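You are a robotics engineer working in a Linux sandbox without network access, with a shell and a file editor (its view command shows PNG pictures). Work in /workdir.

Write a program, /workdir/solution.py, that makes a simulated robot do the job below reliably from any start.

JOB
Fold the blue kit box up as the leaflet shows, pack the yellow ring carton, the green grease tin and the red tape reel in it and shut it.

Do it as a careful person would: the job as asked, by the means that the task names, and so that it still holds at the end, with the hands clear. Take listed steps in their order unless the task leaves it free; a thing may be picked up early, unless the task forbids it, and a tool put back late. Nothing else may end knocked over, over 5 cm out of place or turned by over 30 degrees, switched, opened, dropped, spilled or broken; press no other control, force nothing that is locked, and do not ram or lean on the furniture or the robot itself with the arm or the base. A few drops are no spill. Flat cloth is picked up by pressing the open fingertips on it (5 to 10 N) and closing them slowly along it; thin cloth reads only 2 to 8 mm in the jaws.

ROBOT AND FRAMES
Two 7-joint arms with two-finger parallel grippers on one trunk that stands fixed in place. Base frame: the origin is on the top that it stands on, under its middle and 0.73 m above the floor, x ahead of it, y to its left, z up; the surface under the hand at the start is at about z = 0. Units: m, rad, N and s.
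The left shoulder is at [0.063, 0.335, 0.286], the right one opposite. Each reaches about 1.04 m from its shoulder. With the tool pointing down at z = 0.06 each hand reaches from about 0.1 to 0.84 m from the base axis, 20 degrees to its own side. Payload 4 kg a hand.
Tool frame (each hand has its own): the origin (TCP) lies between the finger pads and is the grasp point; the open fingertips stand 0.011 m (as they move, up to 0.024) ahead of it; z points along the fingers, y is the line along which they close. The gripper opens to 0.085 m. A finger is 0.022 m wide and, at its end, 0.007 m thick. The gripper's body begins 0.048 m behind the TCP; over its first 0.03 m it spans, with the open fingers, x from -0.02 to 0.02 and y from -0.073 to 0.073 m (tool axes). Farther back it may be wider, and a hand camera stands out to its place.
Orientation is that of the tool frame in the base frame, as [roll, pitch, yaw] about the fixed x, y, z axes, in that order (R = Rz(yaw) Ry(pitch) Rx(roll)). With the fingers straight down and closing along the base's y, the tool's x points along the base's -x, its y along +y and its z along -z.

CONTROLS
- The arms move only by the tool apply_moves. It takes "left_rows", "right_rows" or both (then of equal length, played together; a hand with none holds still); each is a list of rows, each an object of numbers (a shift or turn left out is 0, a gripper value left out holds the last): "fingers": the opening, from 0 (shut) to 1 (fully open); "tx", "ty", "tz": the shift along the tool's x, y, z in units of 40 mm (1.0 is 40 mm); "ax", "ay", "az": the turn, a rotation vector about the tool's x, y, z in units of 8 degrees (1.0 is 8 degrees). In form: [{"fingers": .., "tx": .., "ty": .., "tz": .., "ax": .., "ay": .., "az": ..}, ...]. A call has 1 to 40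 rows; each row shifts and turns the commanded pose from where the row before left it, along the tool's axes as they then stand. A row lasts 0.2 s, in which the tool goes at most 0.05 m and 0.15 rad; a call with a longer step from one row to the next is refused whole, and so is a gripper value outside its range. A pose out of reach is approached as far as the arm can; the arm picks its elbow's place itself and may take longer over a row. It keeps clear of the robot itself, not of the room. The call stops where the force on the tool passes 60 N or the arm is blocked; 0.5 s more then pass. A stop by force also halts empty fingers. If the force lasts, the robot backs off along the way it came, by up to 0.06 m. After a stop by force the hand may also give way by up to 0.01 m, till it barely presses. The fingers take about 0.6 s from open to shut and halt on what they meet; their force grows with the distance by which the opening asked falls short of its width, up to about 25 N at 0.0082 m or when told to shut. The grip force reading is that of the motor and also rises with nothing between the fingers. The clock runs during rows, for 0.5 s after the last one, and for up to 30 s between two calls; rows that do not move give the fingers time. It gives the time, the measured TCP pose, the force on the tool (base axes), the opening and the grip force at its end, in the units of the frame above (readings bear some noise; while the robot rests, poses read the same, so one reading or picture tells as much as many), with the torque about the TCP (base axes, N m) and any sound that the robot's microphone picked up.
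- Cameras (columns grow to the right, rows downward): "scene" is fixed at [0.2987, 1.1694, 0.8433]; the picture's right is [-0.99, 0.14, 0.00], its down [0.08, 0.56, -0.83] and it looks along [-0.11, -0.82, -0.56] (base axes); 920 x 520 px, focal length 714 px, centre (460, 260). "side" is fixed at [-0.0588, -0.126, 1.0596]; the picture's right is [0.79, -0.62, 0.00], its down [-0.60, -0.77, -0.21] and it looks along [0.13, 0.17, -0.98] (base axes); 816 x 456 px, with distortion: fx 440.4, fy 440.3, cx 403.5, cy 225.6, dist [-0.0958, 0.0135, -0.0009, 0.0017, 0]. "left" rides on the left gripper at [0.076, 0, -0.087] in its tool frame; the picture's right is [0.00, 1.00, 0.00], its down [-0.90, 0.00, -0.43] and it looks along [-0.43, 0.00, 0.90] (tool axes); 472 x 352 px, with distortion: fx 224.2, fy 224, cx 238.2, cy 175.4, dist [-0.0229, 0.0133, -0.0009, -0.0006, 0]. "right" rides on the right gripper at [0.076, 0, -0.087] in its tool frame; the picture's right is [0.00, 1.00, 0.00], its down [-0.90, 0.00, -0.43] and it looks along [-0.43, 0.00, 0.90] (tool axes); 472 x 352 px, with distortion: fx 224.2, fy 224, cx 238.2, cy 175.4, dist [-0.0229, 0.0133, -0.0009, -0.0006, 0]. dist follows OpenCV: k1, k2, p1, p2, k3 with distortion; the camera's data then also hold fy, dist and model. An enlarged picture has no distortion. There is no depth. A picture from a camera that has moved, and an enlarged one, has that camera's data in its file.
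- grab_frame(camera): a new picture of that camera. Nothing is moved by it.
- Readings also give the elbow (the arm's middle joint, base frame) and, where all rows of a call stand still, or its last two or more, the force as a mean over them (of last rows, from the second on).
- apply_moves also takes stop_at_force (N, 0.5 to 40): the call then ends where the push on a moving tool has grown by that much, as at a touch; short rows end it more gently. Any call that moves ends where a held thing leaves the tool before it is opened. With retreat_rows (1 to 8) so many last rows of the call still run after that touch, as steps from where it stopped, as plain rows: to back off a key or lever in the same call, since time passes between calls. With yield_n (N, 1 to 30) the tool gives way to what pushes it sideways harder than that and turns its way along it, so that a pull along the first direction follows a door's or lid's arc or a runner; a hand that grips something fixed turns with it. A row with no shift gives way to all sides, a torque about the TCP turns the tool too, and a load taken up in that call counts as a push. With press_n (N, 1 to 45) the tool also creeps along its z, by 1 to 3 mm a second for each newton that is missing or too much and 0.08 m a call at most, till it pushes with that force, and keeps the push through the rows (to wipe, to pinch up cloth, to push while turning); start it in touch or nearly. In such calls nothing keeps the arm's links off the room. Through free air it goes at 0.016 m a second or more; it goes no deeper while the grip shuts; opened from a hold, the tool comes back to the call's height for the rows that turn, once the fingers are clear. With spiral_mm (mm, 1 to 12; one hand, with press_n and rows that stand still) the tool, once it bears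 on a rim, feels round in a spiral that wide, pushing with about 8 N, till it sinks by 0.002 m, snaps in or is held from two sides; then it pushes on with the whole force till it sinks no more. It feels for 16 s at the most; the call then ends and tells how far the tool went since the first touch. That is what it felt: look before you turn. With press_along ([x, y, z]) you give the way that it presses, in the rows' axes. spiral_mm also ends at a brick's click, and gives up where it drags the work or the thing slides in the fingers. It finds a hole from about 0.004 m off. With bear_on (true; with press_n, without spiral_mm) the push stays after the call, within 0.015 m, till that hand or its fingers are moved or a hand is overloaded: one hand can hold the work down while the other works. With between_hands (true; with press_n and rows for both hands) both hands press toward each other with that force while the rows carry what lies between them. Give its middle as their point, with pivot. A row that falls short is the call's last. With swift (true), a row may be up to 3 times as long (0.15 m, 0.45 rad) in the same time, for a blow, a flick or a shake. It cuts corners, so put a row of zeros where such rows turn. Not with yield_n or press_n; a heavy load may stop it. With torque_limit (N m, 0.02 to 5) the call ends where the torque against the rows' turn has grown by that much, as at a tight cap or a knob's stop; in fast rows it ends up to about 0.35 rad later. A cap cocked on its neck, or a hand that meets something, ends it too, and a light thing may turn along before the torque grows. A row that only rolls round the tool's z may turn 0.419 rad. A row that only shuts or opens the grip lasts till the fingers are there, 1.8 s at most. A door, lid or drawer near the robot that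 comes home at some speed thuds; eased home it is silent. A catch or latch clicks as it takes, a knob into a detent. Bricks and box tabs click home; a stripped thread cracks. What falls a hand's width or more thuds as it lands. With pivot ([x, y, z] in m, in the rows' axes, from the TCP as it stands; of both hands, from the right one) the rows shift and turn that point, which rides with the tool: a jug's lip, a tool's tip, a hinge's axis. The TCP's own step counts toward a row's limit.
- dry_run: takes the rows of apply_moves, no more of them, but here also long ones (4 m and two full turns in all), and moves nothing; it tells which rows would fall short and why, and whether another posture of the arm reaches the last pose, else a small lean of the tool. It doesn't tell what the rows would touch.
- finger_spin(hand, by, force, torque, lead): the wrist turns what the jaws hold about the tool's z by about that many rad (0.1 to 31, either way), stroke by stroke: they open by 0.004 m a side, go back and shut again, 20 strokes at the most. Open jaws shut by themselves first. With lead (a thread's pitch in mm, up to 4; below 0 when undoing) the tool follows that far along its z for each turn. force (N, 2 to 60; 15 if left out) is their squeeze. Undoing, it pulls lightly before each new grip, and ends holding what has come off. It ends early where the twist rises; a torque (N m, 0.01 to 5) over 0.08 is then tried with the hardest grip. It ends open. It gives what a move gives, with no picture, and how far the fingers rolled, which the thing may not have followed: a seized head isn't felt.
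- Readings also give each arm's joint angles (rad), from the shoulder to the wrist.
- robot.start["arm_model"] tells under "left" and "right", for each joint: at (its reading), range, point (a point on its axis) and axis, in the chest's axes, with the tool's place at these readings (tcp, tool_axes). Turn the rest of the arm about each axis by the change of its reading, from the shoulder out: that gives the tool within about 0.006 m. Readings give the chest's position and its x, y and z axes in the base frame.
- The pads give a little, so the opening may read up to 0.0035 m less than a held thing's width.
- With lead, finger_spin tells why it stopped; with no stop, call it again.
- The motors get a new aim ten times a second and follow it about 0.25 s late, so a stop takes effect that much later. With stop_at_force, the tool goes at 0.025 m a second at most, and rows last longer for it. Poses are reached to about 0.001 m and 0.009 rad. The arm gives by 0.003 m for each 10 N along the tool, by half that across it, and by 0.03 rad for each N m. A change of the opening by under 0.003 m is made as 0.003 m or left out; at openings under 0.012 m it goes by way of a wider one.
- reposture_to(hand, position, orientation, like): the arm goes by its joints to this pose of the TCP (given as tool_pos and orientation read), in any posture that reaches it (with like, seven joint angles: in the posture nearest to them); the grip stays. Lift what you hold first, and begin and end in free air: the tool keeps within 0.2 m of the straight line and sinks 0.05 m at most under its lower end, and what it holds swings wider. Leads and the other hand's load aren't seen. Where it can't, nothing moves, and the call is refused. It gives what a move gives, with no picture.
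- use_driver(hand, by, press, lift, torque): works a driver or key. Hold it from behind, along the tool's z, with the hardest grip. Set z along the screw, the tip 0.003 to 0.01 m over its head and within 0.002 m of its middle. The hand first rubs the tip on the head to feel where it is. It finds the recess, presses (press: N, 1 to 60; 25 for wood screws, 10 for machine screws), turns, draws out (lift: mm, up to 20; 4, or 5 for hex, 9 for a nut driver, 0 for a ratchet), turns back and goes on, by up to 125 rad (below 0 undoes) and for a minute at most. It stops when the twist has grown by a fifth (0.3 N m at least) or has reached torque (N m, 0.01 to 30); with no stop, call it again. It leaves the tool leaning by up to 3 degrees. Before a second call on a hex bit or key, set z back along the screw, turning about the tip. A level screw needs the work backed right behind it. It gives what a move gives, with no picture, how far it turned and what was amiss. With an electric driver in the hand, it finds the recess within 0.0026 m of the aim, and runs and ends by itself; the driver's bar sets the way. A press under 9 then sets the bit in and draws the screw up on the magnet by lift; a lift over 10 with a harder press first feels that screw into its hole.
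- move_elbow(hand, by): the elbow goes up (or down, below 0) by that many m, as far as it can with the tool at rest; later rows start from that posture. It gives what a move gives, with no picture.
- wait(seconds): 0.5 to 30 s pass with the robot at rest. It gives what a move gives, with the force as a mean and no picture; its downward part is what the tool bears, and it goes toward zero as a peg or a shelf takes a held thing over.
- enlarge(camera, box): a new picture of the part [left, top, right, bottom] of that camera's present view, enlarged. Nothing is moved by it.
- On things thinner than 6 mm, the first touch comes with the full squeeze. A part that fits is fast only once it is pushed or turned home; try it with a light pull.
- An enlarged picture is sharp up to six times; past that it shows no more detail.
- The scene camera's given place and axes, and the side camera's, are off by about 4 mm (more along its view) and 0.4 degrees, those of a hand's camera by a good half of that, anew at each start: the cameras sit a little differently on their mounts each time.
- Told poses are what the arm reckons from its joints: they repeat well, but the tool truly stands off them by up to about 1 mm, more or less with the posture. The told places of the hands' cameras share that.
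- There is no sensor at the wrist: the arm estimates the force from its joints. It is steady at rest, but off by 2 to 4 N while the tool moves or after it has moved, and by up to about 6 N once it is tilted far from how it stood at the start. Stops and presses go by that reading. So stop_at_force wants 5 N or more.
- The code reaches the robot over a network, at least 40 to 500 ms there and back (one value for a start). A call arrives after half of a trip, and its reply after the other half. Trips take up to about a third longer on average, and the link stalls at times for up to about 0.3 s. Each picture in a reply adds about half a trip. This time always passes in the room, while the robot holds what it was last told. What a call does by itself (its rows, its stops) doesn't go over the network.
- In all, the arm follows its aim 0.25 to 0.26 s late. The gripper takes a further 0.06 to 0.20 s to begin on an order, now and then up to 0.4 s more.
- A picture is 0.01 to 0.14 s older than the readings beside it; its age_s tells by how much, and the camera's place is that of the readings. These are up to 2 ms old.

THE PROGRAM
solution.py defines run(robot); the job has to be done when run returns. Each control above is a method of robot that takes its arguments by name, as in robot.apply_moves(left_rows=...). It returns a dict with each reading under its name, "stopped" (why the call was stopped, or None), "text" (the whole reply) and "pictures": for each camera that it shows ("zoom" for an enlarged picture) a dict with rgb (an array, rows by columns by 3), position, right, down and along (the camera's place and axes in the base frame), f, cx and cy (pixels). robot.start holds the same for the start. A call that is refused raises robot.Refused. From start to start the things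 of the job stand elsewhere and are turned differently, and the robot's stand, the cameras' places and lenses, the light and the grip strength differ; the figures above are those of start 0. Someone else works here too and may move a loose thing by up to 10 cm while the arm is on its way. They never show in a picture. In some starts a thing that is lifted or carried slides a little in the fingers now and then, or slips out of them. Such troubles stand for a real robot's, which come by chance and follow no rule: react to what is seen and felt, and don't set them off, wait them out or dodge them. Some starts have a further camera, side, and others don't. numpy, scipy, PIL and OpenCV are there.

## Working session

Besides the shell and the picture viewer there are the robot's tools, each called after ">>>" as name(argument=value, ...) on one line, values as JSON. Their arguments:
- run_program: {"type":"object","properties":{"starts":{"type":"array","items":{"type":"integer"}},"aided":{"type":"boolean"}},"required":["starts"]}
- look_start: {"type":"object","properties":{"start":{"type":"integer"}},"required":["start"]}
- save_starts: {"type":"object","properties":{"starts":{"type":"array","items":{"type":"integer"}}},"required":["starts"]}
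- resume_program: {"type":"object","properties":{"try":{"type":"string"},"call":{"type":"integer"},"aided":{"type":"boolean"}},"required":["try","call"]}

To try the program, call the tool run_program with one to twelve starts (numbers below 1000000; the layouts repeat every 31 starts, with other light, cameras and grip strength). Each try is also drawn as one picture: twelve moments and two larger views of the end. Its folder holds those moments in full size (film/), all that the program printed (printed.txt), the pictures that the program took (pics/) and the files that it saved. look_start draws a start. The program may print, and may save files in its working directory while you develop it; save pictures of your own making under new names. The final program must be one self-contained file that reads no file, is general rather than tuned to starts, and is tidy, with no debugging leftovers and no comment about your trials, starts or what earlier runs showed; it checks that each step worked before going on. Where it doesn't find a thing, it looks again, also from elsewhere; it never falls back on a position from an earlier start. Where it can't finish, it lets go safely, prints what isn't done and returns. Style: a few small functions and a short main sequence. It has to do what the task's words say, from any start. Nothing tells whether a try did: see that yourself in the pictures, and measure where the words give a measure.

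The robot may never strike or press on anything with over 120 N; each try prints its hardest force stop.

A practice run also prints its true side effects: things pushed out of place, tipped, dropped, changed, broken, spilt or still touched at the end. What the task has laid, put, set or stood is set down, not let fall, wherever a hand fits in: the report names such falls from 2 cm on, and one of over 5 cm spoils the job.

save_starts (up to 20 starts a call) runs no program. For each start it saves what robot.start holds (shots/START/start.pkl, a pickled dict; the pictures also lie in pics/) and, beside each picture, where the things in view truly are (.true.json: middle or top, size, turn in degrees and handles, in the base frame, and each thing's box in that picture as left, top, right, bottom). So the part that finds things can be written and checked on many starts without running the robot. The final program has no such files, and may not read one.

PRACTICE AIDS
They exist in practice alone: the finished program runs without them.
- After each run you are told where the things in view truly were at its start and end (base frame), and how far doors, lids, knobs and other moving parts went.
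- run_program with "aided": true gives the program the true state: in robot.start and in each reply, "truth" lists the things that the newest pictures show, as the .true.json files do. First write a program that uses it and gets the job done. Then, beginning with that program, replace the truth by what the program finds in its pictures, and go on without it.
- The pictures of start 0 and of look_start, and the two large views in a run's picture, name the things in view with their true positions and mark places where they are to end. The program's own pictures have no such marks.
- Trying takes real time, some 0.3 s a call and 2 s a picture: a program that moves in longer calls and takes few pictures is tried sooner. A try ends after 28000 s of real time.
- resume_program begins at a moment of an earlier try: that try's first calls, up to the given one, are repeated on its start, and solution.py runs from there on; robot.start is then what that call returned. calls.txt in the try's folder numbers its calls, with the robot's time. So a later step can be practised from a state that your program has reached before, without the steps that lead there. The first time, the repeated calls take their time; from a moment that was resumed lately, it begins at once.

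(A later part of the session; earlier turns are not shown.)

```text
truly, parts that move: blue kit box left lid wing turns from 90 (shut) to 0 (open) degrees: 0 at the start, 0 to 152.5 on the way, 91.5 at the end; blue kit box lid turns from 90 (shut) to 0 (open) degrees: 0 at the start, -0.5 to 93.3 on the way, 93.3 at the end; blue kit box left back ear turns from 90 (shut) to 0 (open) degrees: 0 at the start, -36.7 to 91.9 on the way, 89.2 at the end; blue kit box back wall turns from 90 (shut) to 0 (open) degrees: -0 at the start, -0.3 to 90.7 on the way, 86.8 at the end; blue kit box lid flap turns from 90 (shut) to 0 (open) degrees: 0 at the start, 0 to 102.4 on the way, 85.9 at the end; blue kit box right lid wing turns from 90 (shut) to 0 (open) degrees: 0 at the start, 0 to 164.8 on the way, 94.6 at the end; blue kit box left side turns from 90 (shut) to 0 (open) degrees: 0 at the start, 0 to 143 on the way, 89.6 at the end; blue kit box right back ear turns from 90 (shut) to 0 (open) degrees: 0 at the start, -42 to 90.1 on the way, 89.3 at the end
[25] ls R7/3>88   [45] set reel R5/29 [56] move R3/15 [65] rs R7/10>91   [82] lfe L2/16>86,88  >86,88   [101] rbe R6/15>90,91   [117] lbe R7/16>92,88   [133] rfe R14/7>86,91   [149] move R2/15 [157] fw L4/6>89,94,85  clicks2 [182] rlw R12/15>95   [204] llw R16/-0>92   [227] lf R9/14>58   [247] raise R3/15>24,2   [263] pack carton L2/16 [277] pack tin R4/9 [291] pack reel R6/9 [308] shut L6/14 ! lf 70/86; The box is folded, packed and shut.
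end 667s cpu 54

start 161: the program ran to its end; ended at 614 s after 317 calls; force stops 0; side effects: none; picture: runs/117_start161/film.png
truly, at the start (base frame, m): blue kit box middle [0.198, 0.189, 0.002], turned 170.0 degrees; yellow ring carton middle [0.278, 0.418, 0.009], turned -8.0 degrees; blue kit box inside top [0.198, 0.187, 0.003], turned 170.0 degrees; green grease tin middle [0.269, -0.265, 0.009], turned 58.0 degrees; red tape reel middle [0.139, -0.178, 0.009], turned 111.0 degrees; leaflet middle [0.508, 0.114, 0.133], turned -95.0 degrees; blue kit box left back ear middle [0.28, 0.072, 0.002], turned to 0.0 degrees (shut 90.0, open 0.0); blue kit box left lid wing middle [0.253, -0.024, 0.002], turned to 0.0 degrees (shut 90.0, open 0.0); blue kit box left side middle [0.298, 0.171, 0.002], turned to 0.0 degrees (shut 90.0, open 0.0); blue kit box back wall middle [0.18, 0.089, 0.002], turned to -0.0 degrees (shut 90.0, open 0.0); blue kit box lid middle [0.163, -0.005, 0.002], turned to 0.0 degrees (shut 90.0, open 0.0); blue kit box lid flap middle [0.147, -0.096, 0.002], turned to 0.0 degrees (shut 90.0, open 0.0); blue kit box left front ear middle [0.315, 0.272, 0.002], turned to 0.0 degrees (shut 90.0, open 0.0); white wheel adapter middle [0.295, 0.7, 0.03], turned -20.0 degrees; blue kit box right lid wing middle [0.073, 0.008, 0.002], turned to 0.0 degrees (shut 90.0, open 0.0); blue kit box inner wall middle [0.224, 0.333, 0.002], turned to 0.0 degrees (shut 90.0, open 0.0)
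truly, at the end (base frame, m): blue kit box middle [0.223, 0.393, 0.002], turned -161.0 degrees; blue kit box inside top [0.223, 0.391, 0.003], turned -161.0 degrees; green grease tin middle [0.244, 0.421, 0.012], turned 167.0 degrees; red tape reel middle [0.178, 0.406, 0.012], turned 63.0 degrees; blue kit box lid middle [0.225, 0.386, 0.041], turned to 93.1 degrees (shut 90.0, open 0.0); blue kit box left lid wing middle [0.297, 0.413, 0.026], turned to 91.7 degrees (shut 90.0, open 0.0); blue kit box left side middle [0.3, 0.419, 0.021], turned to 89.6 degrees (shut 90.0, open 0.0); blue kit box wall top middle [0.198, 0.467, 0.04], turned to 92.2 degrees (shut 90.0, open 0.0); blue kit box left back ear middle [0.304, 0.338, 0.021], turned to 89.2 degrees (shut 90.0, open 0.0); blue kit box lid flap middle [0.2, 0.459, 0.026], turned to 86.0 degrees (shut 90.0, open 0.0); blue kit box back wall middle [0.249, 0.315, 0.021], turned to 86.7 degrees (shut 90.0, open 0.0); blue kit box inner wall middle [0.199, 0.464, 0.021], turned to 86.8 degrees (shut 90.0, open 0.0); blue kit box front wall middle [0.196, 0.47, 0.021], turned to 89.2 degrees (shut 90.0, open 0.0); blue kit box right lid wing middle [0.152, 0.364, 0.026], turned to 94.6 degrees (shut 90.0, open 0.0); blue kit box right back ear middle [0.192, 0.3, 0.021], turned to 89.3 degrees (shut 90.0, open 0.0); blue kit box right side middle [0.145, 0.367, 0.021], turned to 90.0 degrees (shut 90.0, open 0.0)
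truly, parts that move: blue kit box left back ear turns from 90 (shut) to 0 (open) degrees: 0 at the start, -39.7 to 90 on the way, 89.2 at the end; blue kit box left lid wing turns from 90 (shut) to 0 (open) degrees: 0 at the start, 0 to 160.2 on the way, 91.7 at the end; blue kit box left side turns from 90 (shut) to 0 (open) degrees: 0 at the start, 0 to 145.5 on the way, 89.6 at the end; blue kit box back wall turns from 90 (shut) to 0 (open) degrees: -0 at the start, -0.2 to 90.7 on the way, 86.7 at the end; blue kit box lid turns from 90 (shut) to 0 (open) degrees: 0 at the start, -0.7 to 93.1 on the way, 93.1 at the end; blue kit box lid flap turns from 90 (shut) to 0 (open) degrees: 0 at the start, 0 to 99.7 on the way, 86 at the end; blue kit box left front ear turns from 90 (shut) to 0 (open) degrees: 0 at the start, -39.7 to 90 on the way, 89.5 at the end; blue kit box right lid wing turns from 90 (shut) to 0 (open) degrees: 0 at the start, 0 to 166.5 on the way, 94.6 at the end
[24] ls L8/7>89   [45] move L0/15 [52] rs R6/10>90   [71] lfe L3/15>88,89   [84] lbe L3/11>88,89   [96] rbe R8/1>88,90   [108] rfe R13/3>87,90   [119] move L1/18 [127] fw R3/14>89,92,87  clicks2 [153] move L1/16 [162] rlw L5/6>95   [181] llw R8/3>92   [201] lf R7/7>56   [217] raise L5/13>25,-0   [233] pack carton L5/16 [250] pack tin R4/11 [266] pack reel R4/15 [282] move R5/15 [289] shut L11/3 The box is folded, packed and shut.
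end 614s cpu 59

start 162: the program ran to its end; ended at 609 s after 312 calls; force stops 0; side effects: none; picture: runs/117_start162/film.png
truly, at the start (base frame, m): blue kit box middle [0.246, -0.23, 0.002], turned -128.0 degrees; yellow ring carton middle [0.014, -0.212, 0.009], turned -115.0 degrees; blue kit box inside top [0.248, -0.231, 0.003], turned -128.0 degrees; green grease tin middle [0.476, -0.517, 0.009], turned -178.0 degrees; red tape reel middle [0.577, -0.588, 0.009], turned -39.0 degrees; leaflet middle [0.426, -0.027, 0.133], turned -43.0 degrees; blue kit box left back ear middle [0.388, -0.212, 0.002], turned to 0.0 degrees (shut 90.0, open 0.0); blue kit box left lid wing middle [0.46, -0.28, 0.002], turned to 0.0 degrees (shut 90.0, open 0.0); blue kit box left side middle [0.308, -0.15, 0.002], turned to 0.0 degrees (shut 90.0, open 0.0); blue kit box right lid wing middle [0.348, -0.425, 0.002], turned to 0.0 degrees (shut 90.0, open 0.0); blue kit box lid flap middle [0.474, -0.408, 0.002], turned to 0.0 degrees (shut 90.0, open 0.0); blue kit box back wall middle [0.326, -0.292, 0.002], turned to -0.0 degrees (shut 90.0, open 0.0); blue kit box lid middle [0.402, -0.351, 0.002], turned to 0.0 degrees (shut 90.0, open 0.0); blue kit box left front ear middle [0.227, -0.088, 0.002], turned to 0.0 degrees (shut 90.0, open 0.0); blue kit box right back ear middle [0.264, -0.371, 0.002], turned to 0.0 degrees (shut 90.0, open 0.0)
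truly, at the end (base frame, m): blue kit box middle [0.366, -0.286, 0.002], turned -117.0 degrees; yellow ring carton middle [0.4, -0.304, 0.012], turned -118.0 degrees; blue kit box inside top [0.367, -0.287, 0.003], turned -117.0 degrees; green grease tin middle [0.358, -0.251, 0.012], turned 171.0 degrees; red tape reel middle [0.329, -0.306, 0.012], turned 44.0 degrees; blue kit box right lid wing middle [0.335, -0.356, 0.026], turned to 96.2 degrees (shut 90.0, open 0.0); blue kit box right back ear middle [0.408, -0.375, 0.021], turned to 89.3 degrees (shut 90.0, open 0.0); blue kit box right side middle [0.328, -0.359, 0.021], turned to 89.9 degrees (shut 90.0, open 0.0); blue kit box lid middle [0.372, -0.29, 0.041], turned to 92.9 degrees (shut 90.0, open 0.0); blue kit box back wall middle [0.439, -0.324, 0.021], turned to 86.7 degrees (shut 90.0, open 0.0); blue kit box right front ear middle [0.27, -0.301, 0.021], turned to 89.5 degrees (shut 90.0, open 0.0); blue kit box wall top middle [0.296, -0.25, 0.04], turned to 93.1 degrees (shut 90.0, open 0.0); blue kit box lid flap middle [0.303, -0.254, 0.026], turned to 86.2 degrees (shut 90.0, open 0.0); blue kit box left back ear middle [0.463, -0.27, 0.021], turned to 89.3 degrees (shut 90.0, open 0.0); blue kit box inner wall middle [0.299, -0.252, 0.021], turned to 85.9 degrees (shut 90.0, open 0.0); blue kit box front wall middle [0.293, -0.249, 0.021], turned to 89.2 degrees (shut 90.0, open 0.0)
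truly, parts that move: blue kit box left back ear turns from 90 (shut) to 0 (open) degrees: 0 at the start, -41.3 to 90 on the way, 89.3 at the end; blue kit box left lid wing turns from 90 (shut) to 0 (open) degrees: 0 at the start, 0 to 154.7 on the way, 92.3 at the end; blue kit box left side turns from 90 (shut) to 0 (open) degrees: 0 at the start, 0 to 146.2 on the way, 89.9 at the end; blue kit box right lid wing turns from 90 (shut) to 0 (open) degrees: 0 at the start, 0 to 166.1 on the way, 96.2 at the end; blue kit box lid flap turns from 90 (shut) to 0 (open) degrees: 0 at the start, 0 to 103.6 on the way, 86.2 at the end; blue kit box back wall turns from 90 (shut) to 0 (open) degrees: -0 at the start, -0.2 to 90.7 on the way, 86.7 at the end; blue kit box lid turns from 90 (shut) to 0 (open) degrees: 0 at the start, -0.5 to 92.9 on the way, 92.9 at the end; blue kit box left front ear turns from 90 (shut) to 0 (open) degrees: 0 at the start, -41.3 to 91.2 on the way, 89.5 at the end
NOSIDE [24] ls L6/15>90   [43] move L0/18 [50] rs R9/7>90   [68] lbe L2/15>88,90   [80] rbe R3/16>87,91   [94] rfe R7/13>82,91  >82,91   [115] lfe L9/9>84,90   [128] move L1/15 [135] fw L4/9>89,93,86  clicks2 [161] rlw R12/6>96   [182] llw R22/3>92   [207] lf R7/14>58   [226] raise R1/15>23,5   [240] pack carton L7/2 [255] pack tin R2/12 [268] pack reel R2/11 [283] shut L7/10 ! lf 68/86; The box is folded, packed and shut.
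end 609s cpu 56

start 163: the program ran to its end; ended at 657 s after 329 calls; force stops 0; side effects: none; picture: runs/117_start163/film.png
truly, at the start (base frame, m): blue kit box middle [0.214, 0.049, 0.002], turned -172.0 degrees; yellow ring carton middle [0.186, 0.325, 0.009], turned 36.0 degrees; blue kit box inside top [0.214, 0.047, 0.003], turned -172.0 degrees; green grease tin middle [0.176, -0.363, 0.009], turned 133.0 degrees; red tape reel middle [0.038, -0.222, 0.009], turned 64.0 degrees; leaflet middle [0.511, -0.101, 0.133], turned -90.0 degrees; blue kit box left side middle [0.314, 0.063, 0.002], turned to 0.0 degrees (shut 90.0, open 0.0); blue kit box left front ear middle [0.3, 0.164, 0.002], turned to 0.0 degrees (shut 90.0, open 0.0); blue kit box left back ear middle [0.327, -0.037, 0.002], turned to 0.0 degrees (shut 90.0, open 0.0); blue kit box front wall middle [0.2, 0.149, 0.002], turned to -0.0 degrees (shut 90.0, open 0.0); blue kit box wall top middle [0.197, 0.172, 0.002], turned to 0.0 degrees (shut 90.0, open 0.0); blue kit box inner wall middle [0.194, 0.194, 0.002], turned to 0.0 degrees (shut 90.0, open 0.0); blue kit box back wall middle [0.228, -0.052, 0.002], turned to -0.0 degrees (shut 90.0, open 0.0); blue kit box left lid wing middle [0.332, -0.137, 0.002], turned to 0.0 degrees (shut 90.0, open 0.0); blue kit box lid flap middle [0.253, -0.237, 0.002], turned to 0.0 degrees (shut 90.0, open 0.0); blue kit box lid middle [0.241, -0.147, 0.002], turned to 0.0 degrees (shut 90.0, open 0.0)
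truly, at the end (base frame, m): blue kit box middle [0.371, 0.232, 0.002], turned 133.0 degrees; yellow ring carton middle [0.343, 0.203, 0.012], turned 134.0 degrees; blue kit box inside top [0.37, 0.231, 0.003], turned 133.0 degrees; green grease tin middle [0.412, 0.225, 0.012], turned -34.0 degrees; red tape reel middle [0.357, 0.265, 0.012], turned 14.0 degrees; white wheel adapter middle [0.295, 0.6, 0.03], turned -20.0 degrees; blue kit box right front ear middle [0.389, 0.327, 0.021], turned to 89.5 degrees (shut 90.0, open 0.0); blue kit box right lid wing middle [0.316, 0.284, 0.026], turned to 96.5 degrees (shut 90.0, open 0.0); blue kit box right side middle [0.315, 0.291, 0.021], turned to 90.9 degrees (shut 90.0, open 0.0); leaflet middle [0.511, -0.101, 0.133], turned -90.0 degrees; blue kit box wall top middle [0.428, 0.286, 0.04], turned to 94.6 degrees (shut 90.0, open 0.0); blue kit box lid flap middle [0.422, 0.28, 0.026], turned to 86.1 degrees (shut 90.0, open 0.0); blue kit box front wall middle [0.431, 0.288, 0.021], turned to 89.3 degrees (shut 90.0, open 0.0); blue kit box inner wall middle [0.425, 0.283, 0.021], turned to 84.4 degrees (shut 90.0, open 0.0); blue kit box lid middle [0.366, 0.227, 0.041], turned to 93.0 degrees (shut 90.0, open 0.0); blue kit box right back ear middle [0.274, 0.221, 0.02], turned to 89.3 degrees (shut 90.0, open 0.0)
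truly, parts that move: blue kit box left side turns from 90 (shut) to 0 (open) degrees: 0 at the start, 0 to 147.3 on the way, 90.2 at the end; blue kit box left front ear turns from 90 (shut) to 0 (open) degrees: 0 at the start, -41.5 to 90 on the way, 89.5 at the end; blue kit box left back ear turns from 90 (shut) to 0 (open) degrees: 0 at the start, -41.5 to 90.1 on the way, 89.3 at the end; blue kit box front wall turns from 90 (shut) to 0 (open) degrees: -0 at the start, -0 to 90.7 on the way, 89.3 at the end; blue kit box wall top turns from 90 (shut) to 0 (open) degrees: 0 at the start, 0 to 94.7 on the way, 94.6 at the end; blue kit box inner wall turns from 90 (shut) to 0 (open) degrees: 0 at the start, 0 to 101 on the way, 84.4 at the end; blue kit box back wall turns from 90 (shut) to 0 (open) degrees: -0 at the start, -0.3 to 90.6 on the way, 86.7 at the end; blue kit box left lid wing turns from 90 (shut) to 0 (open) degrees: 0 at the start, 0 to 161.4 on the way, 95.8 at the end
[26] ls L7/10>90   [48] move L0/18 [56] rs R7/6>90   [75] lbe L2/15>88,90   [87] lfe L3/15>88,90   [102] rfe R3/11>90,90   [114] rbe R7/11>90,91   [126] move R1/16 [135] fw L3/11>89,95,84  clicks2 [160] llw L5/5>97   [180] rlw L8/5>97   [200] move R4/20 [209] lf R4/14>54   [228] move L1/15 [235] raise R2/15>26,-0   [247] pack carton R6/9 [266] pack tin R8/16 [285] pack reel L6/8 [304] shut L14/7 ! lf 70/86; ! lf 70/86; The box is folded, packed and shut.
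end 657s cpu 60

start 164: the program ran to its end; ended at 678 s after 353 calls; force stops 0; side effects: none; picture: runs/117_start164/film.png
truly, at the start (base frame, m): blue kit box middle [0.326, -0.297, 0.002], turned -107.0 degrees; yellow ring carton middle [0.057, -0.175, 0.009], turned -28.0 degrees; blue kit box inside top [0.328, -0.297, 0.003], turned -107.0 degrees; green grease tin middle [0.556, -0.514, 0.009], turned -82.0 degrees; red tape reel middle [0.366, -0.577, 0.009], turned -142.0 degrees; leaflet middle [0.45, -0.026, 0.133], turned -37.0 degrees; blue kit box right back ear middle [0.394, -0.422, 0.002], turned to 0.0 degrees (shut 90.0, open 0.0); blue kit box right lid wing middle [0.492, -0.442, 0.002], turned to 0.0 degrees (shut 90.0, open 0.0); blue kit box back wall middle [0.423, -0.326, 0.002], turned to -0.0 degrees (shut 90.0, open 0.0); blue kit box lid middle [0.515, -0.353, 0.002], turned to 0.0 degrees (shut 90.0, open 0.0); blue kit box right side middle [0.297, -0.394, 0.002], turned to 0.0 degrees (shut 90.0, open 0.0); blue kit box lid flap middle [0.603, -0.379, 0.002], turned to 0.0 degrees (shut 90.0, open 0.0); blue kit box left lid wing middle [0.544, -0.266, 0.002], turned to 0.0 degrees (shut 90.0, open 0.0); blue kit box left back ear middle [0.451, -0.229, 0.002], turned to 0.0 degrees (shut 90.0, open 0.0); blue kit box right front ear middle [0.199, -0.364, 0.002], turned to 0.0 degrees (shut 90.0, open 0.0); blue kit box left side middle [0.355, -0.2, 0.002], turned to 0.0 degrees (shut 90.0, open 0.0)
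truly, at the end (base frame, m): blue kit box middle [0.292, -0.314, 0.002], turned -130.0 degrees; yellow ring carton middle [0.325, -0.336, 0.012], turned 50.0 degrees; blue kit box inside top [0.293, -0.315, 0.003], turned -130.0 degrees; green grease tin middle [0.29, -0.277, 0.012], turned -115.0 degrees; red tape reel middle [0.258, -0.332, 0.012], turned 88.0 degrees; blue kit box back wall middle [0.355, -0.367, 0.021], turned to 86.7 degrees (shut 90.0, open 0.0); blue kit box lid middle [0.297, -0.319, 0.041], turned to 93.1 degrees (shut 90.0, open 0.0); blue kit box left lid wing middle [0.345, -0.258, 0.026], turned to 88.7 degrees (shut 90.0, open 0.0); blue kit box right back ear middle [0.314, -0.41, 0.02], turned to 89.3 degrees (shut 90.0, open 0.0); blue kit box left side middle [0.344, -0.252, 0.021], turned to 89.9 degrees (shut 90.0, open 0.0); blue kit box right lid wing middle [0.247, -0.375, 0.026], turned to 96.5 degrees (shut 90.0, open 0.0); blue kit box right side middle [0.24, -0.376, 0.021], turned to 91.1 degrees (shut 90.0, open 0.0); blue kit box wall top middle [0.232, -0.264, 0.04], turned to 93.5 degrees (shut 90.0, open 0.0); blue kit box lid flap middle [0.238, -0.269, 0.026], turned to 86.0 degrees (shut 90.0, open 0.0); blue kit box left front ear middle [0.269, -0.22, 0.021], turned to 89.5 degrees (shut 90.0, open 0.0); blue kit box inner wall middle [0.235, -0.266, 0.021], turned to 85.5 degrees (shut 90.0, open 0.0)
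truly, parts that move: blue kit box right back ear turns from 90 (shut) to 0 (open) degrees: 0 at the start, -42.1 to 90.1 on the way, 89.3 at the end; blue kit box right lid wing turns from 90 (shut) to 0 (open) degrees: 0 at the start, 0 to 166.5 on the way, 96.5 at the end; blue kit box back wall turns from 90 (shut) to 0 (open) degrees: -0 at the start, -0.2 to 90.7 on the way, 86.7 at the end; blue kit box lid turns from 90 (shut) to 0 (open) degrees: 0 at the start, -0.5 to 93.1 on the way, 93.1 at the end; blue kit box right side turns from 90 (shut) to 0 (open) degrees: 0 at the start, 0 to 150 on the way, 91.1 at the end; blue kit box lid flap turns from 90 (shut) to 0 (open) degrees: 0 at the start, 0 to 92.2 on the way, 86 at the end; blue kit box left lid wing turns from 90 (shut) to 0 (open) degrees: 0 at the start, 0 to 155.1 on the way, 88.7 at the end; blue kit box left back ear turns from 90 (shut) to 0 (open) degrees: 0 at the start, -41.3 to 90.3 on the way, 89.3 at the end
[24] ls L6/6>90   [42] rs R11/3>91   [60] lfe L2/14>87,90  >87,90  >87,90   [83] lbe L5/13>90,90   [97] rbe R3/11>89,91   [110] rfe L15/4>87,91   [122] fw L11/7>89,94,85  clicks2 [150] rlw R9/15>98   [170] move L1/20 [177] llw L4/5>89   [195] lf R6/13>49 mv8  [216] raise R6/16>25,-0   [230] pack carton L4/10 Trouble: the ring carton is not in the fingers
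[259] set carton L24/0 [271] pack carton L2/17 [286] pack tin R3/12 [299] pack reel R7/1 [315] move R3/15 [323] shut L6/14 ! lf 70/86; ! lf 70/86;  (drift 134 short 1 @352)The box is folded, packed and shut.
end 678s cpu 54

start 165: the program ran to its end; ended at 1241 s after 515 calls; force stops 0; side effects: none; picture: runs/117_start165/film.png
truly, at the start (base frame, m): blue kit box middle [0.138, 0.168, 0.002], turned 6.0 degrees; yellow ring carton middle [0.131, -0.155, 0.009], turned 42.0 degrees; blue kit box inside top [0.137, 0.17, 0.003], turned 6.0 degrees; green grease tin middle [0.247, 0.491, 0.009], turned -49.0 degrees; red tape reel middle [0.133, 0.536, 0.009], turned -20.0 degrees; blue kit box right front ear middle [0.249, 0.077, 0.002], turned to 0.0 degrees (shut 90.0, open 0.0); blue kit box right side middle [0.238, 0.179, 0.002], turned to 0.0 degrees (shut 90.0, open 0.0); blue kit box inner wall middle [0.154, 0.022, 0.002], turned to 0.0 degrees (shut 90.0, open 0.0); blue kit box wall top middle [0.151, 0.044, 0.002], turned to 0.0 degrees (shut 90.0, open 0.0); blue kit box front wall middle [0.149, 0.067, 0.002], turned to -0.0 degrees (shut 90.0, open 0.0); blue kit box right back ear middle [0.227, 0.279, 0.002], turned to 0.0 degrees (shut 90.0, open 0.0); blue kit box right lid wing middle [0.207, 0.377, 0.002], turned to 0.0 degrees (shut 90.0, open 0.0); blue kit box left front ear middle [0.049, 0.055, 0.002], turned to 0.0 degrees (shut 90.0, open 0.0); blue kit box back wall middle [0.126, 0.268, 0.002], turned to -0.0 degrees (shut 90.0, open 0.0)
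truly, at the end (base frame, m): blue kit box middle [0.004, -0.169, 0.002], turned -70.0 degrees; yellow ring carton middle [0.041, -0.155, 0.012], turned -70.0 degrees; blue kit box inside top [0.006, -0.169, 0.003], turned -70.0 degrees; green grease tin middle [-0.028, -0.157, 0.012], turned -108.0 degrees; red tape reel middle [-0.008, -0.217, 0.012], turned -75.0 degrees
truly, parts that move: blue kit box right front ear turns from 90 (shut) to 0 (open) degrees: 0 at the start, -39.9 to 90 on the way, 89.5 at the end; blue kit box right side turns from 90 (shut) to 0 (open) degrees: 0 at the start, 0 to 145.1 on the way, 89.5 at the end; blue kit box inner wall turns from 90 (shut) to 0 (open) degrees: 0 at the start, 0 to 101.2 on the way, 87.6 at the end; blue kit box wall top turns from 90 (shut) to 0 (open) degrees: 0 at the start, 0 to 95.1 on the way, 91.3 at the end; blue kit box front wall turns from 90 (shut) to 0 (open) degrees: -0 at the start, -0.1 to 90.7 on the way, 89.2 at the end; blue kit box right back ear turns from 90 (shut) to 0 (open) degrees: 0 at the start, -39.9 to 90 on the way, 89.2 at the end; blue kit box right lid wing turns from 90 (shut) to 0 (open) degrees: 0 at the start, 0 to 157.8 on the way, 90.6 at the end; blue kit box left front ear turns from 90 (shut) to 0 (open) degrees: 0 at the start, -41.1 to 90 on the way, 89.5 at the end
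NOSIDE [22] rs R9/4>89   [44] move R15/12 ! fw 91/0; [53] move R24/8 ! fw 91/0; !LOST fw 91/0; !LOST fw 91/0; Trouble: no way was found to fold the left side
[82] move R28/2 Trouble: no way was found to fold the left side
[106] move R12/2 [117] ls R16/-1 (drift 117 short 1 @119)>90   [134] rfe L3/12>89,89   [147] rbe L4/11>87,90   [159] lbe R18/1 !LOST x 204/226,y 136/95,yaw -0/8,lbe 86/23;>23,90 mv47  [172] lbe R5/9>90,90   [185] lfe R13/0>89,90   [199] fw L9/0>89,92,88  clicks2 [226] move R1/17 [235] rlw L8/4>91 mv7  [255] set carton L9/19 Trouble: the ring carton is not in the fingers
[285] move R2/14 [294] llw R6/6>95   [311] set carton L14/1 [331] move L10/12 [339] lf R5/8>37   [357] raise L22/0>18,-1   [374] pack carton L8/5 (drift 291 short 255 @375) <393 cruise<travel<perform9 l[293,45,146]F[0,0,-1] r[596,-16,359]F[0,1,0]> Trouble: stopped in row 8 (left hand): the held thing left the tool; the commanded pose is now the measured one
 !LOST x 18/27,y -178/-164,yaw -57/-59,lf 39/48;[415] pack carton L4/16 [431] pack tin L4/14 [449] pack reel L12/-0 [468] move L29/2 (drift 118 short 1 @472) [479] shut R12/0 (drift 24 short 32 @480) The box is folded, packed and shut.
end 1241s cpu 222

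start 166: the program ran to its end; ended at 951 s after 396 calls; force stops 0; side effects: none; picture: runs/117_start166/film.png
truly, at the start (base frame, m): blue kit box middle [0.229, 0.183, 0.002], turned 165.0 degrees; yellow ring carton middle [0.18, 0.537, 0.009], turned 111.0 degrees; blue kit box inside top [0.229, 0.181, 0.003], turned 165.0 degrees; green grease tin middle [0.291, -0.16, 0.009], turned -126.0 degrees; red tape reel middle [0.099, -0.174, 0.009], turned 41.0 degrees; blue kit box left back ear middle [0.3, 0.059, 0.002], turned to 0.0 degrees (shut 90.0, open 0.0); blue kit box left lid wing middle [0.266, -0.034, 0.002], turned to 0.0 degrees (shut 90.0, open 0.0); blue kit box left side middle [0.327, 0.156, 0.002], turned to 0.0 degrees (shut 90.0, open 0.0); leaflet middle [0.503, 0.247, 0.133], turned -87.0 degrees; blue kit box back wall middle [0.203, 0.085, 0.002], turned to -0.0 degrees (shut 90.0, open 0.0); blue kit box lid middle [0.178, -0.008, 0.002], turned to 0.0 degrees (shut 90.0, open 0.0); blue kit box left front ear middle [0.354, 0.255, 0.002], turned to 0.0 degrees (shut 90.0, open 0.0); blue kit box lid flap middle [0.154, -0.096, 0.002], turned to 0.0 degrees (shut 90.0, open 0.0); blue kit box front wall middle [0.256, 0.281, 0.002], turned to -0.0 degrees (shut 90.0, open 0.0); blue kit box right back ear middle [0.106, 0.112, 0.002], turned to 0.0 degrees (shut 90.0, open 0.0); blue kit box right lid wing middle [0.089, 0.014, 0.002], turned to 0.0 degrees (shut 90.0, open 0.0)
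truly, at the end (base frame, m): blue kit box middle [0.307, 0.054, 0.002], turned -176.0 degrees; yellow ring carton middle [0.308, 0.014, 0.012], turned 4.0 degrees; blue kit box inside top [0.307, 0.052, 0.003], turned -176.0 degrees; green grease tin middle [0.337, 0.08, 0.012], turned -97.0 degrees; red tape reel middle [0.274, 0.07, 0.012], turned 11.0 degrees; leaflet middle [0.503, 0.247, 0.133], turned -87.0 degrees; blue kit box wall top middle [0.301, 0.132, 0.04], turned to 93.2 degrees (shut 90.0, open 0.0); blue kit box front wall middle [0.301, 0.136, 0.021], turned to 89.2 degrees (shut 90.0, open 0.0); blue kit box lid flap middle [0.302, 0.124, 0.026], turned to 86.1 degrees (shut 90.0, open 0.0); blue kit box inner wall middle [0.301, 0.128, 0.021], turned to 85.8 degrees (shut 90.0, open 0.0); blue kit box left front ear middle [0.358, 0.136, 0.021], turned to 89.5 degrees (shut 90.0, open 0.0); blue kit box right front ear middle [0.244, 0.128, 0.021], turned to 89.5 degrees (shut 90.0, open 0.0)
truly, parts that move: blue kit box left back ear turns from 90 (shut) to 0 (open) degrees: 0 at the start, -39.4 to 90.1 on the way, 89.2 at the end; blue kit box left lid wing turns from 90 (shut) to 0 (open) degrees: 0 at the start, 0 to 157.7 on the way, 94.2 at the end; blue kit box left side turns from 90 (shut) to 0 (open) degrees: 0 at the start, 0 to 144.9 on the way, 89.6 at the end; blue kit box back wall turns from 90 (shut) to 0 (open) degrees: -0 at the start, -0.2 to 90.6 on the way, 86.7 at the end; blue kit box lid turns from 90 (shut) to 0 (open) degrees: 0 at the start, -0.6 to 93 on the way, 93 at the end; blue kit box left front ear turns from 90 (shut) to 0 (open) degrees: 0 at the start, -39.4 to 91.1 on the way, 89.5 at the end; blue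 kit box lid flap turns from 90 (shut) to 0 (open) degrees: 0 at the start, 0 to 108.7 on the way, 86.1 at the end; blue kit box front wall turns from 90 (shut) to 0 (open) degrees: -0 at the start, -0 to 90.8 on the way, 89.2 at the end
NOSIDE [23] ls L5/10>89   [44] rs R12/2>89   [64] lbe R2/15>89,89  >89,89   [83] rbe R7/9>87,89   [96] lfe L7/2>91,90   [108] set tin L10/16 (drift 119 short 1 @117) [125] move L2/17 [135] rfe R5/5>92,90   [147] move R0/16 [154] fw L6/9>89,94,85  clicks2 [178] llw R7/2 <193 perform9 l[264,-270,29]F[1,-2,3] r[404,-265,25]F[-1,-2,0]> Trouble: stopped in row 4 (right hand): the arm was blocked (upper arm on something outside); the commanded pose is now
[206] llw R5/6>6   [227] llw R4/6>94   [247] move L2/16 [256] rlw L5/5>94   [276] lf R7/3>59   [293] raise R2/16>24,0   [307] pack carton L3/14 [323] pack tin L3/10 [340] pack reel L4/6 [355] shut L20/0 <357 cruise<travel<perform l[307,160,99]F[0,0,-2] r[377,-210,148]F[0,-1,0]> Trouble: stopped in row 7 (right hand): the arm was blocked (upper arm on something outside); the commanded pose is now
[368] shut L16/0 The box is folded, packed and shut.
end 951s cpu 74
```

```bash
cd /workdir; ls runs/117_start166 runs/117_start166/film; sed -n '188,197p;353,360p' runs/117_start166/calls.txt | cut -c1-260
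```

```text
runs/117_start166:
calls.txt
film
film.png
log.pkl
pics
printed.txt
room.pkl
solution.py

runs/117_start166/film:
00_0s.png
01_33s.png
02_62s.png
03_86s.png
04_137s.png
05_205s.png
06_293s.png
07_413s.png
08_587s.png
09_687s.png
10_818s.png
11_951s.png
188 479.3 s apply_moves
189 480.7 s apply_moves
190 482.4 s apply_moves
191 484.6 s apply_moves
192 486.2 s apply_moves
193 488.8 s apply_moves
194 491.4 s apply_moves
195 493.5 s apply_moves
196 494.1 s grab_frame
197 494.7 s grab_frame
353 849.9 s apply_moves
354 850.3 s grab_frame
355 851.0 s grab_frame
356 854.7 s apply_moves
357 857.8 s apply_moves
358 859.5 s apply_moves
359 861.1 s apply_moves
360 861.5 s grab_frame
```

View /workdir/runs/117_start166/film.png

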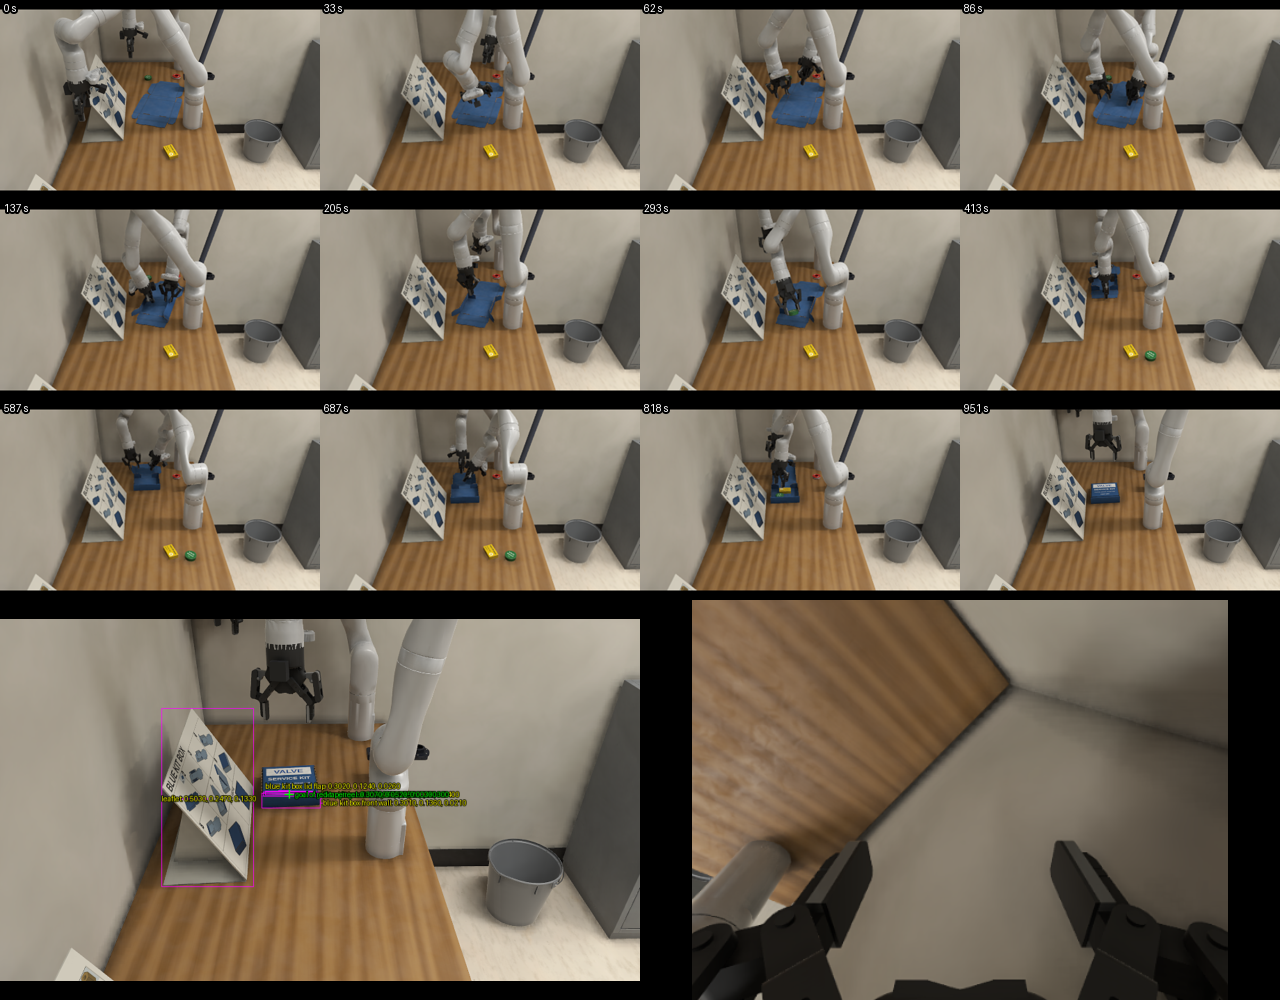

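```bash
cd /workdir && ls && wc -l src/*.py && cat mk2 && ls runs | tail -15
```

```text
ch.py
cl1.py
cl2.py
cl3.py
col.py
col2.py
ear1.py
ear2.py
ed.py
exp
fake.py
geo.py
i0.py
i1.py
i1s.py
i2.py
il.py
layouts.py
lib.py
map1.py
mk
mk2
mont.py
ov.py
pics
pole.py
rect.py
rm1.py
rm2.py
rm3.py
rm4.py
runs
shots
solution.py
src
src_bak1
src_bak2
src_bak3
src_bak4
src_bak5
src_bak6
src_bak7
start0
sv1.py
t1.py
t2.py
t3.py
t4.py
t4all.sh
t4sum.sh
t5.py
t6.py
t7.py
topview.py
v
v1.py
v2.py
v3.py
v4.py
v4s.py
v5.py
v6.py
v7.py
v8.py
v8s.py
vlog.py
   327 src/a_geom.py
   421 src/b_vision.py
   493 src/c_motion.py
   429 src/d_jobs.py
    25 src/dev.py
   353 src/e_main.py
  2048 total
#!/bin/sh
cd /workdir; cat src/a_geom.py src/b_vision.py src/c_motion.py $(ls src/d_*.py src/e_*.py 2>/dev/null) src/dev.py "$@" > solution.py
114_start117
115_start130
116_start118
117_start155
117_start156
117_start157
117_start158
117_start159
117_start160
117_start161
117_start162
117_start163
117_start164
117_start165
117_start166
```

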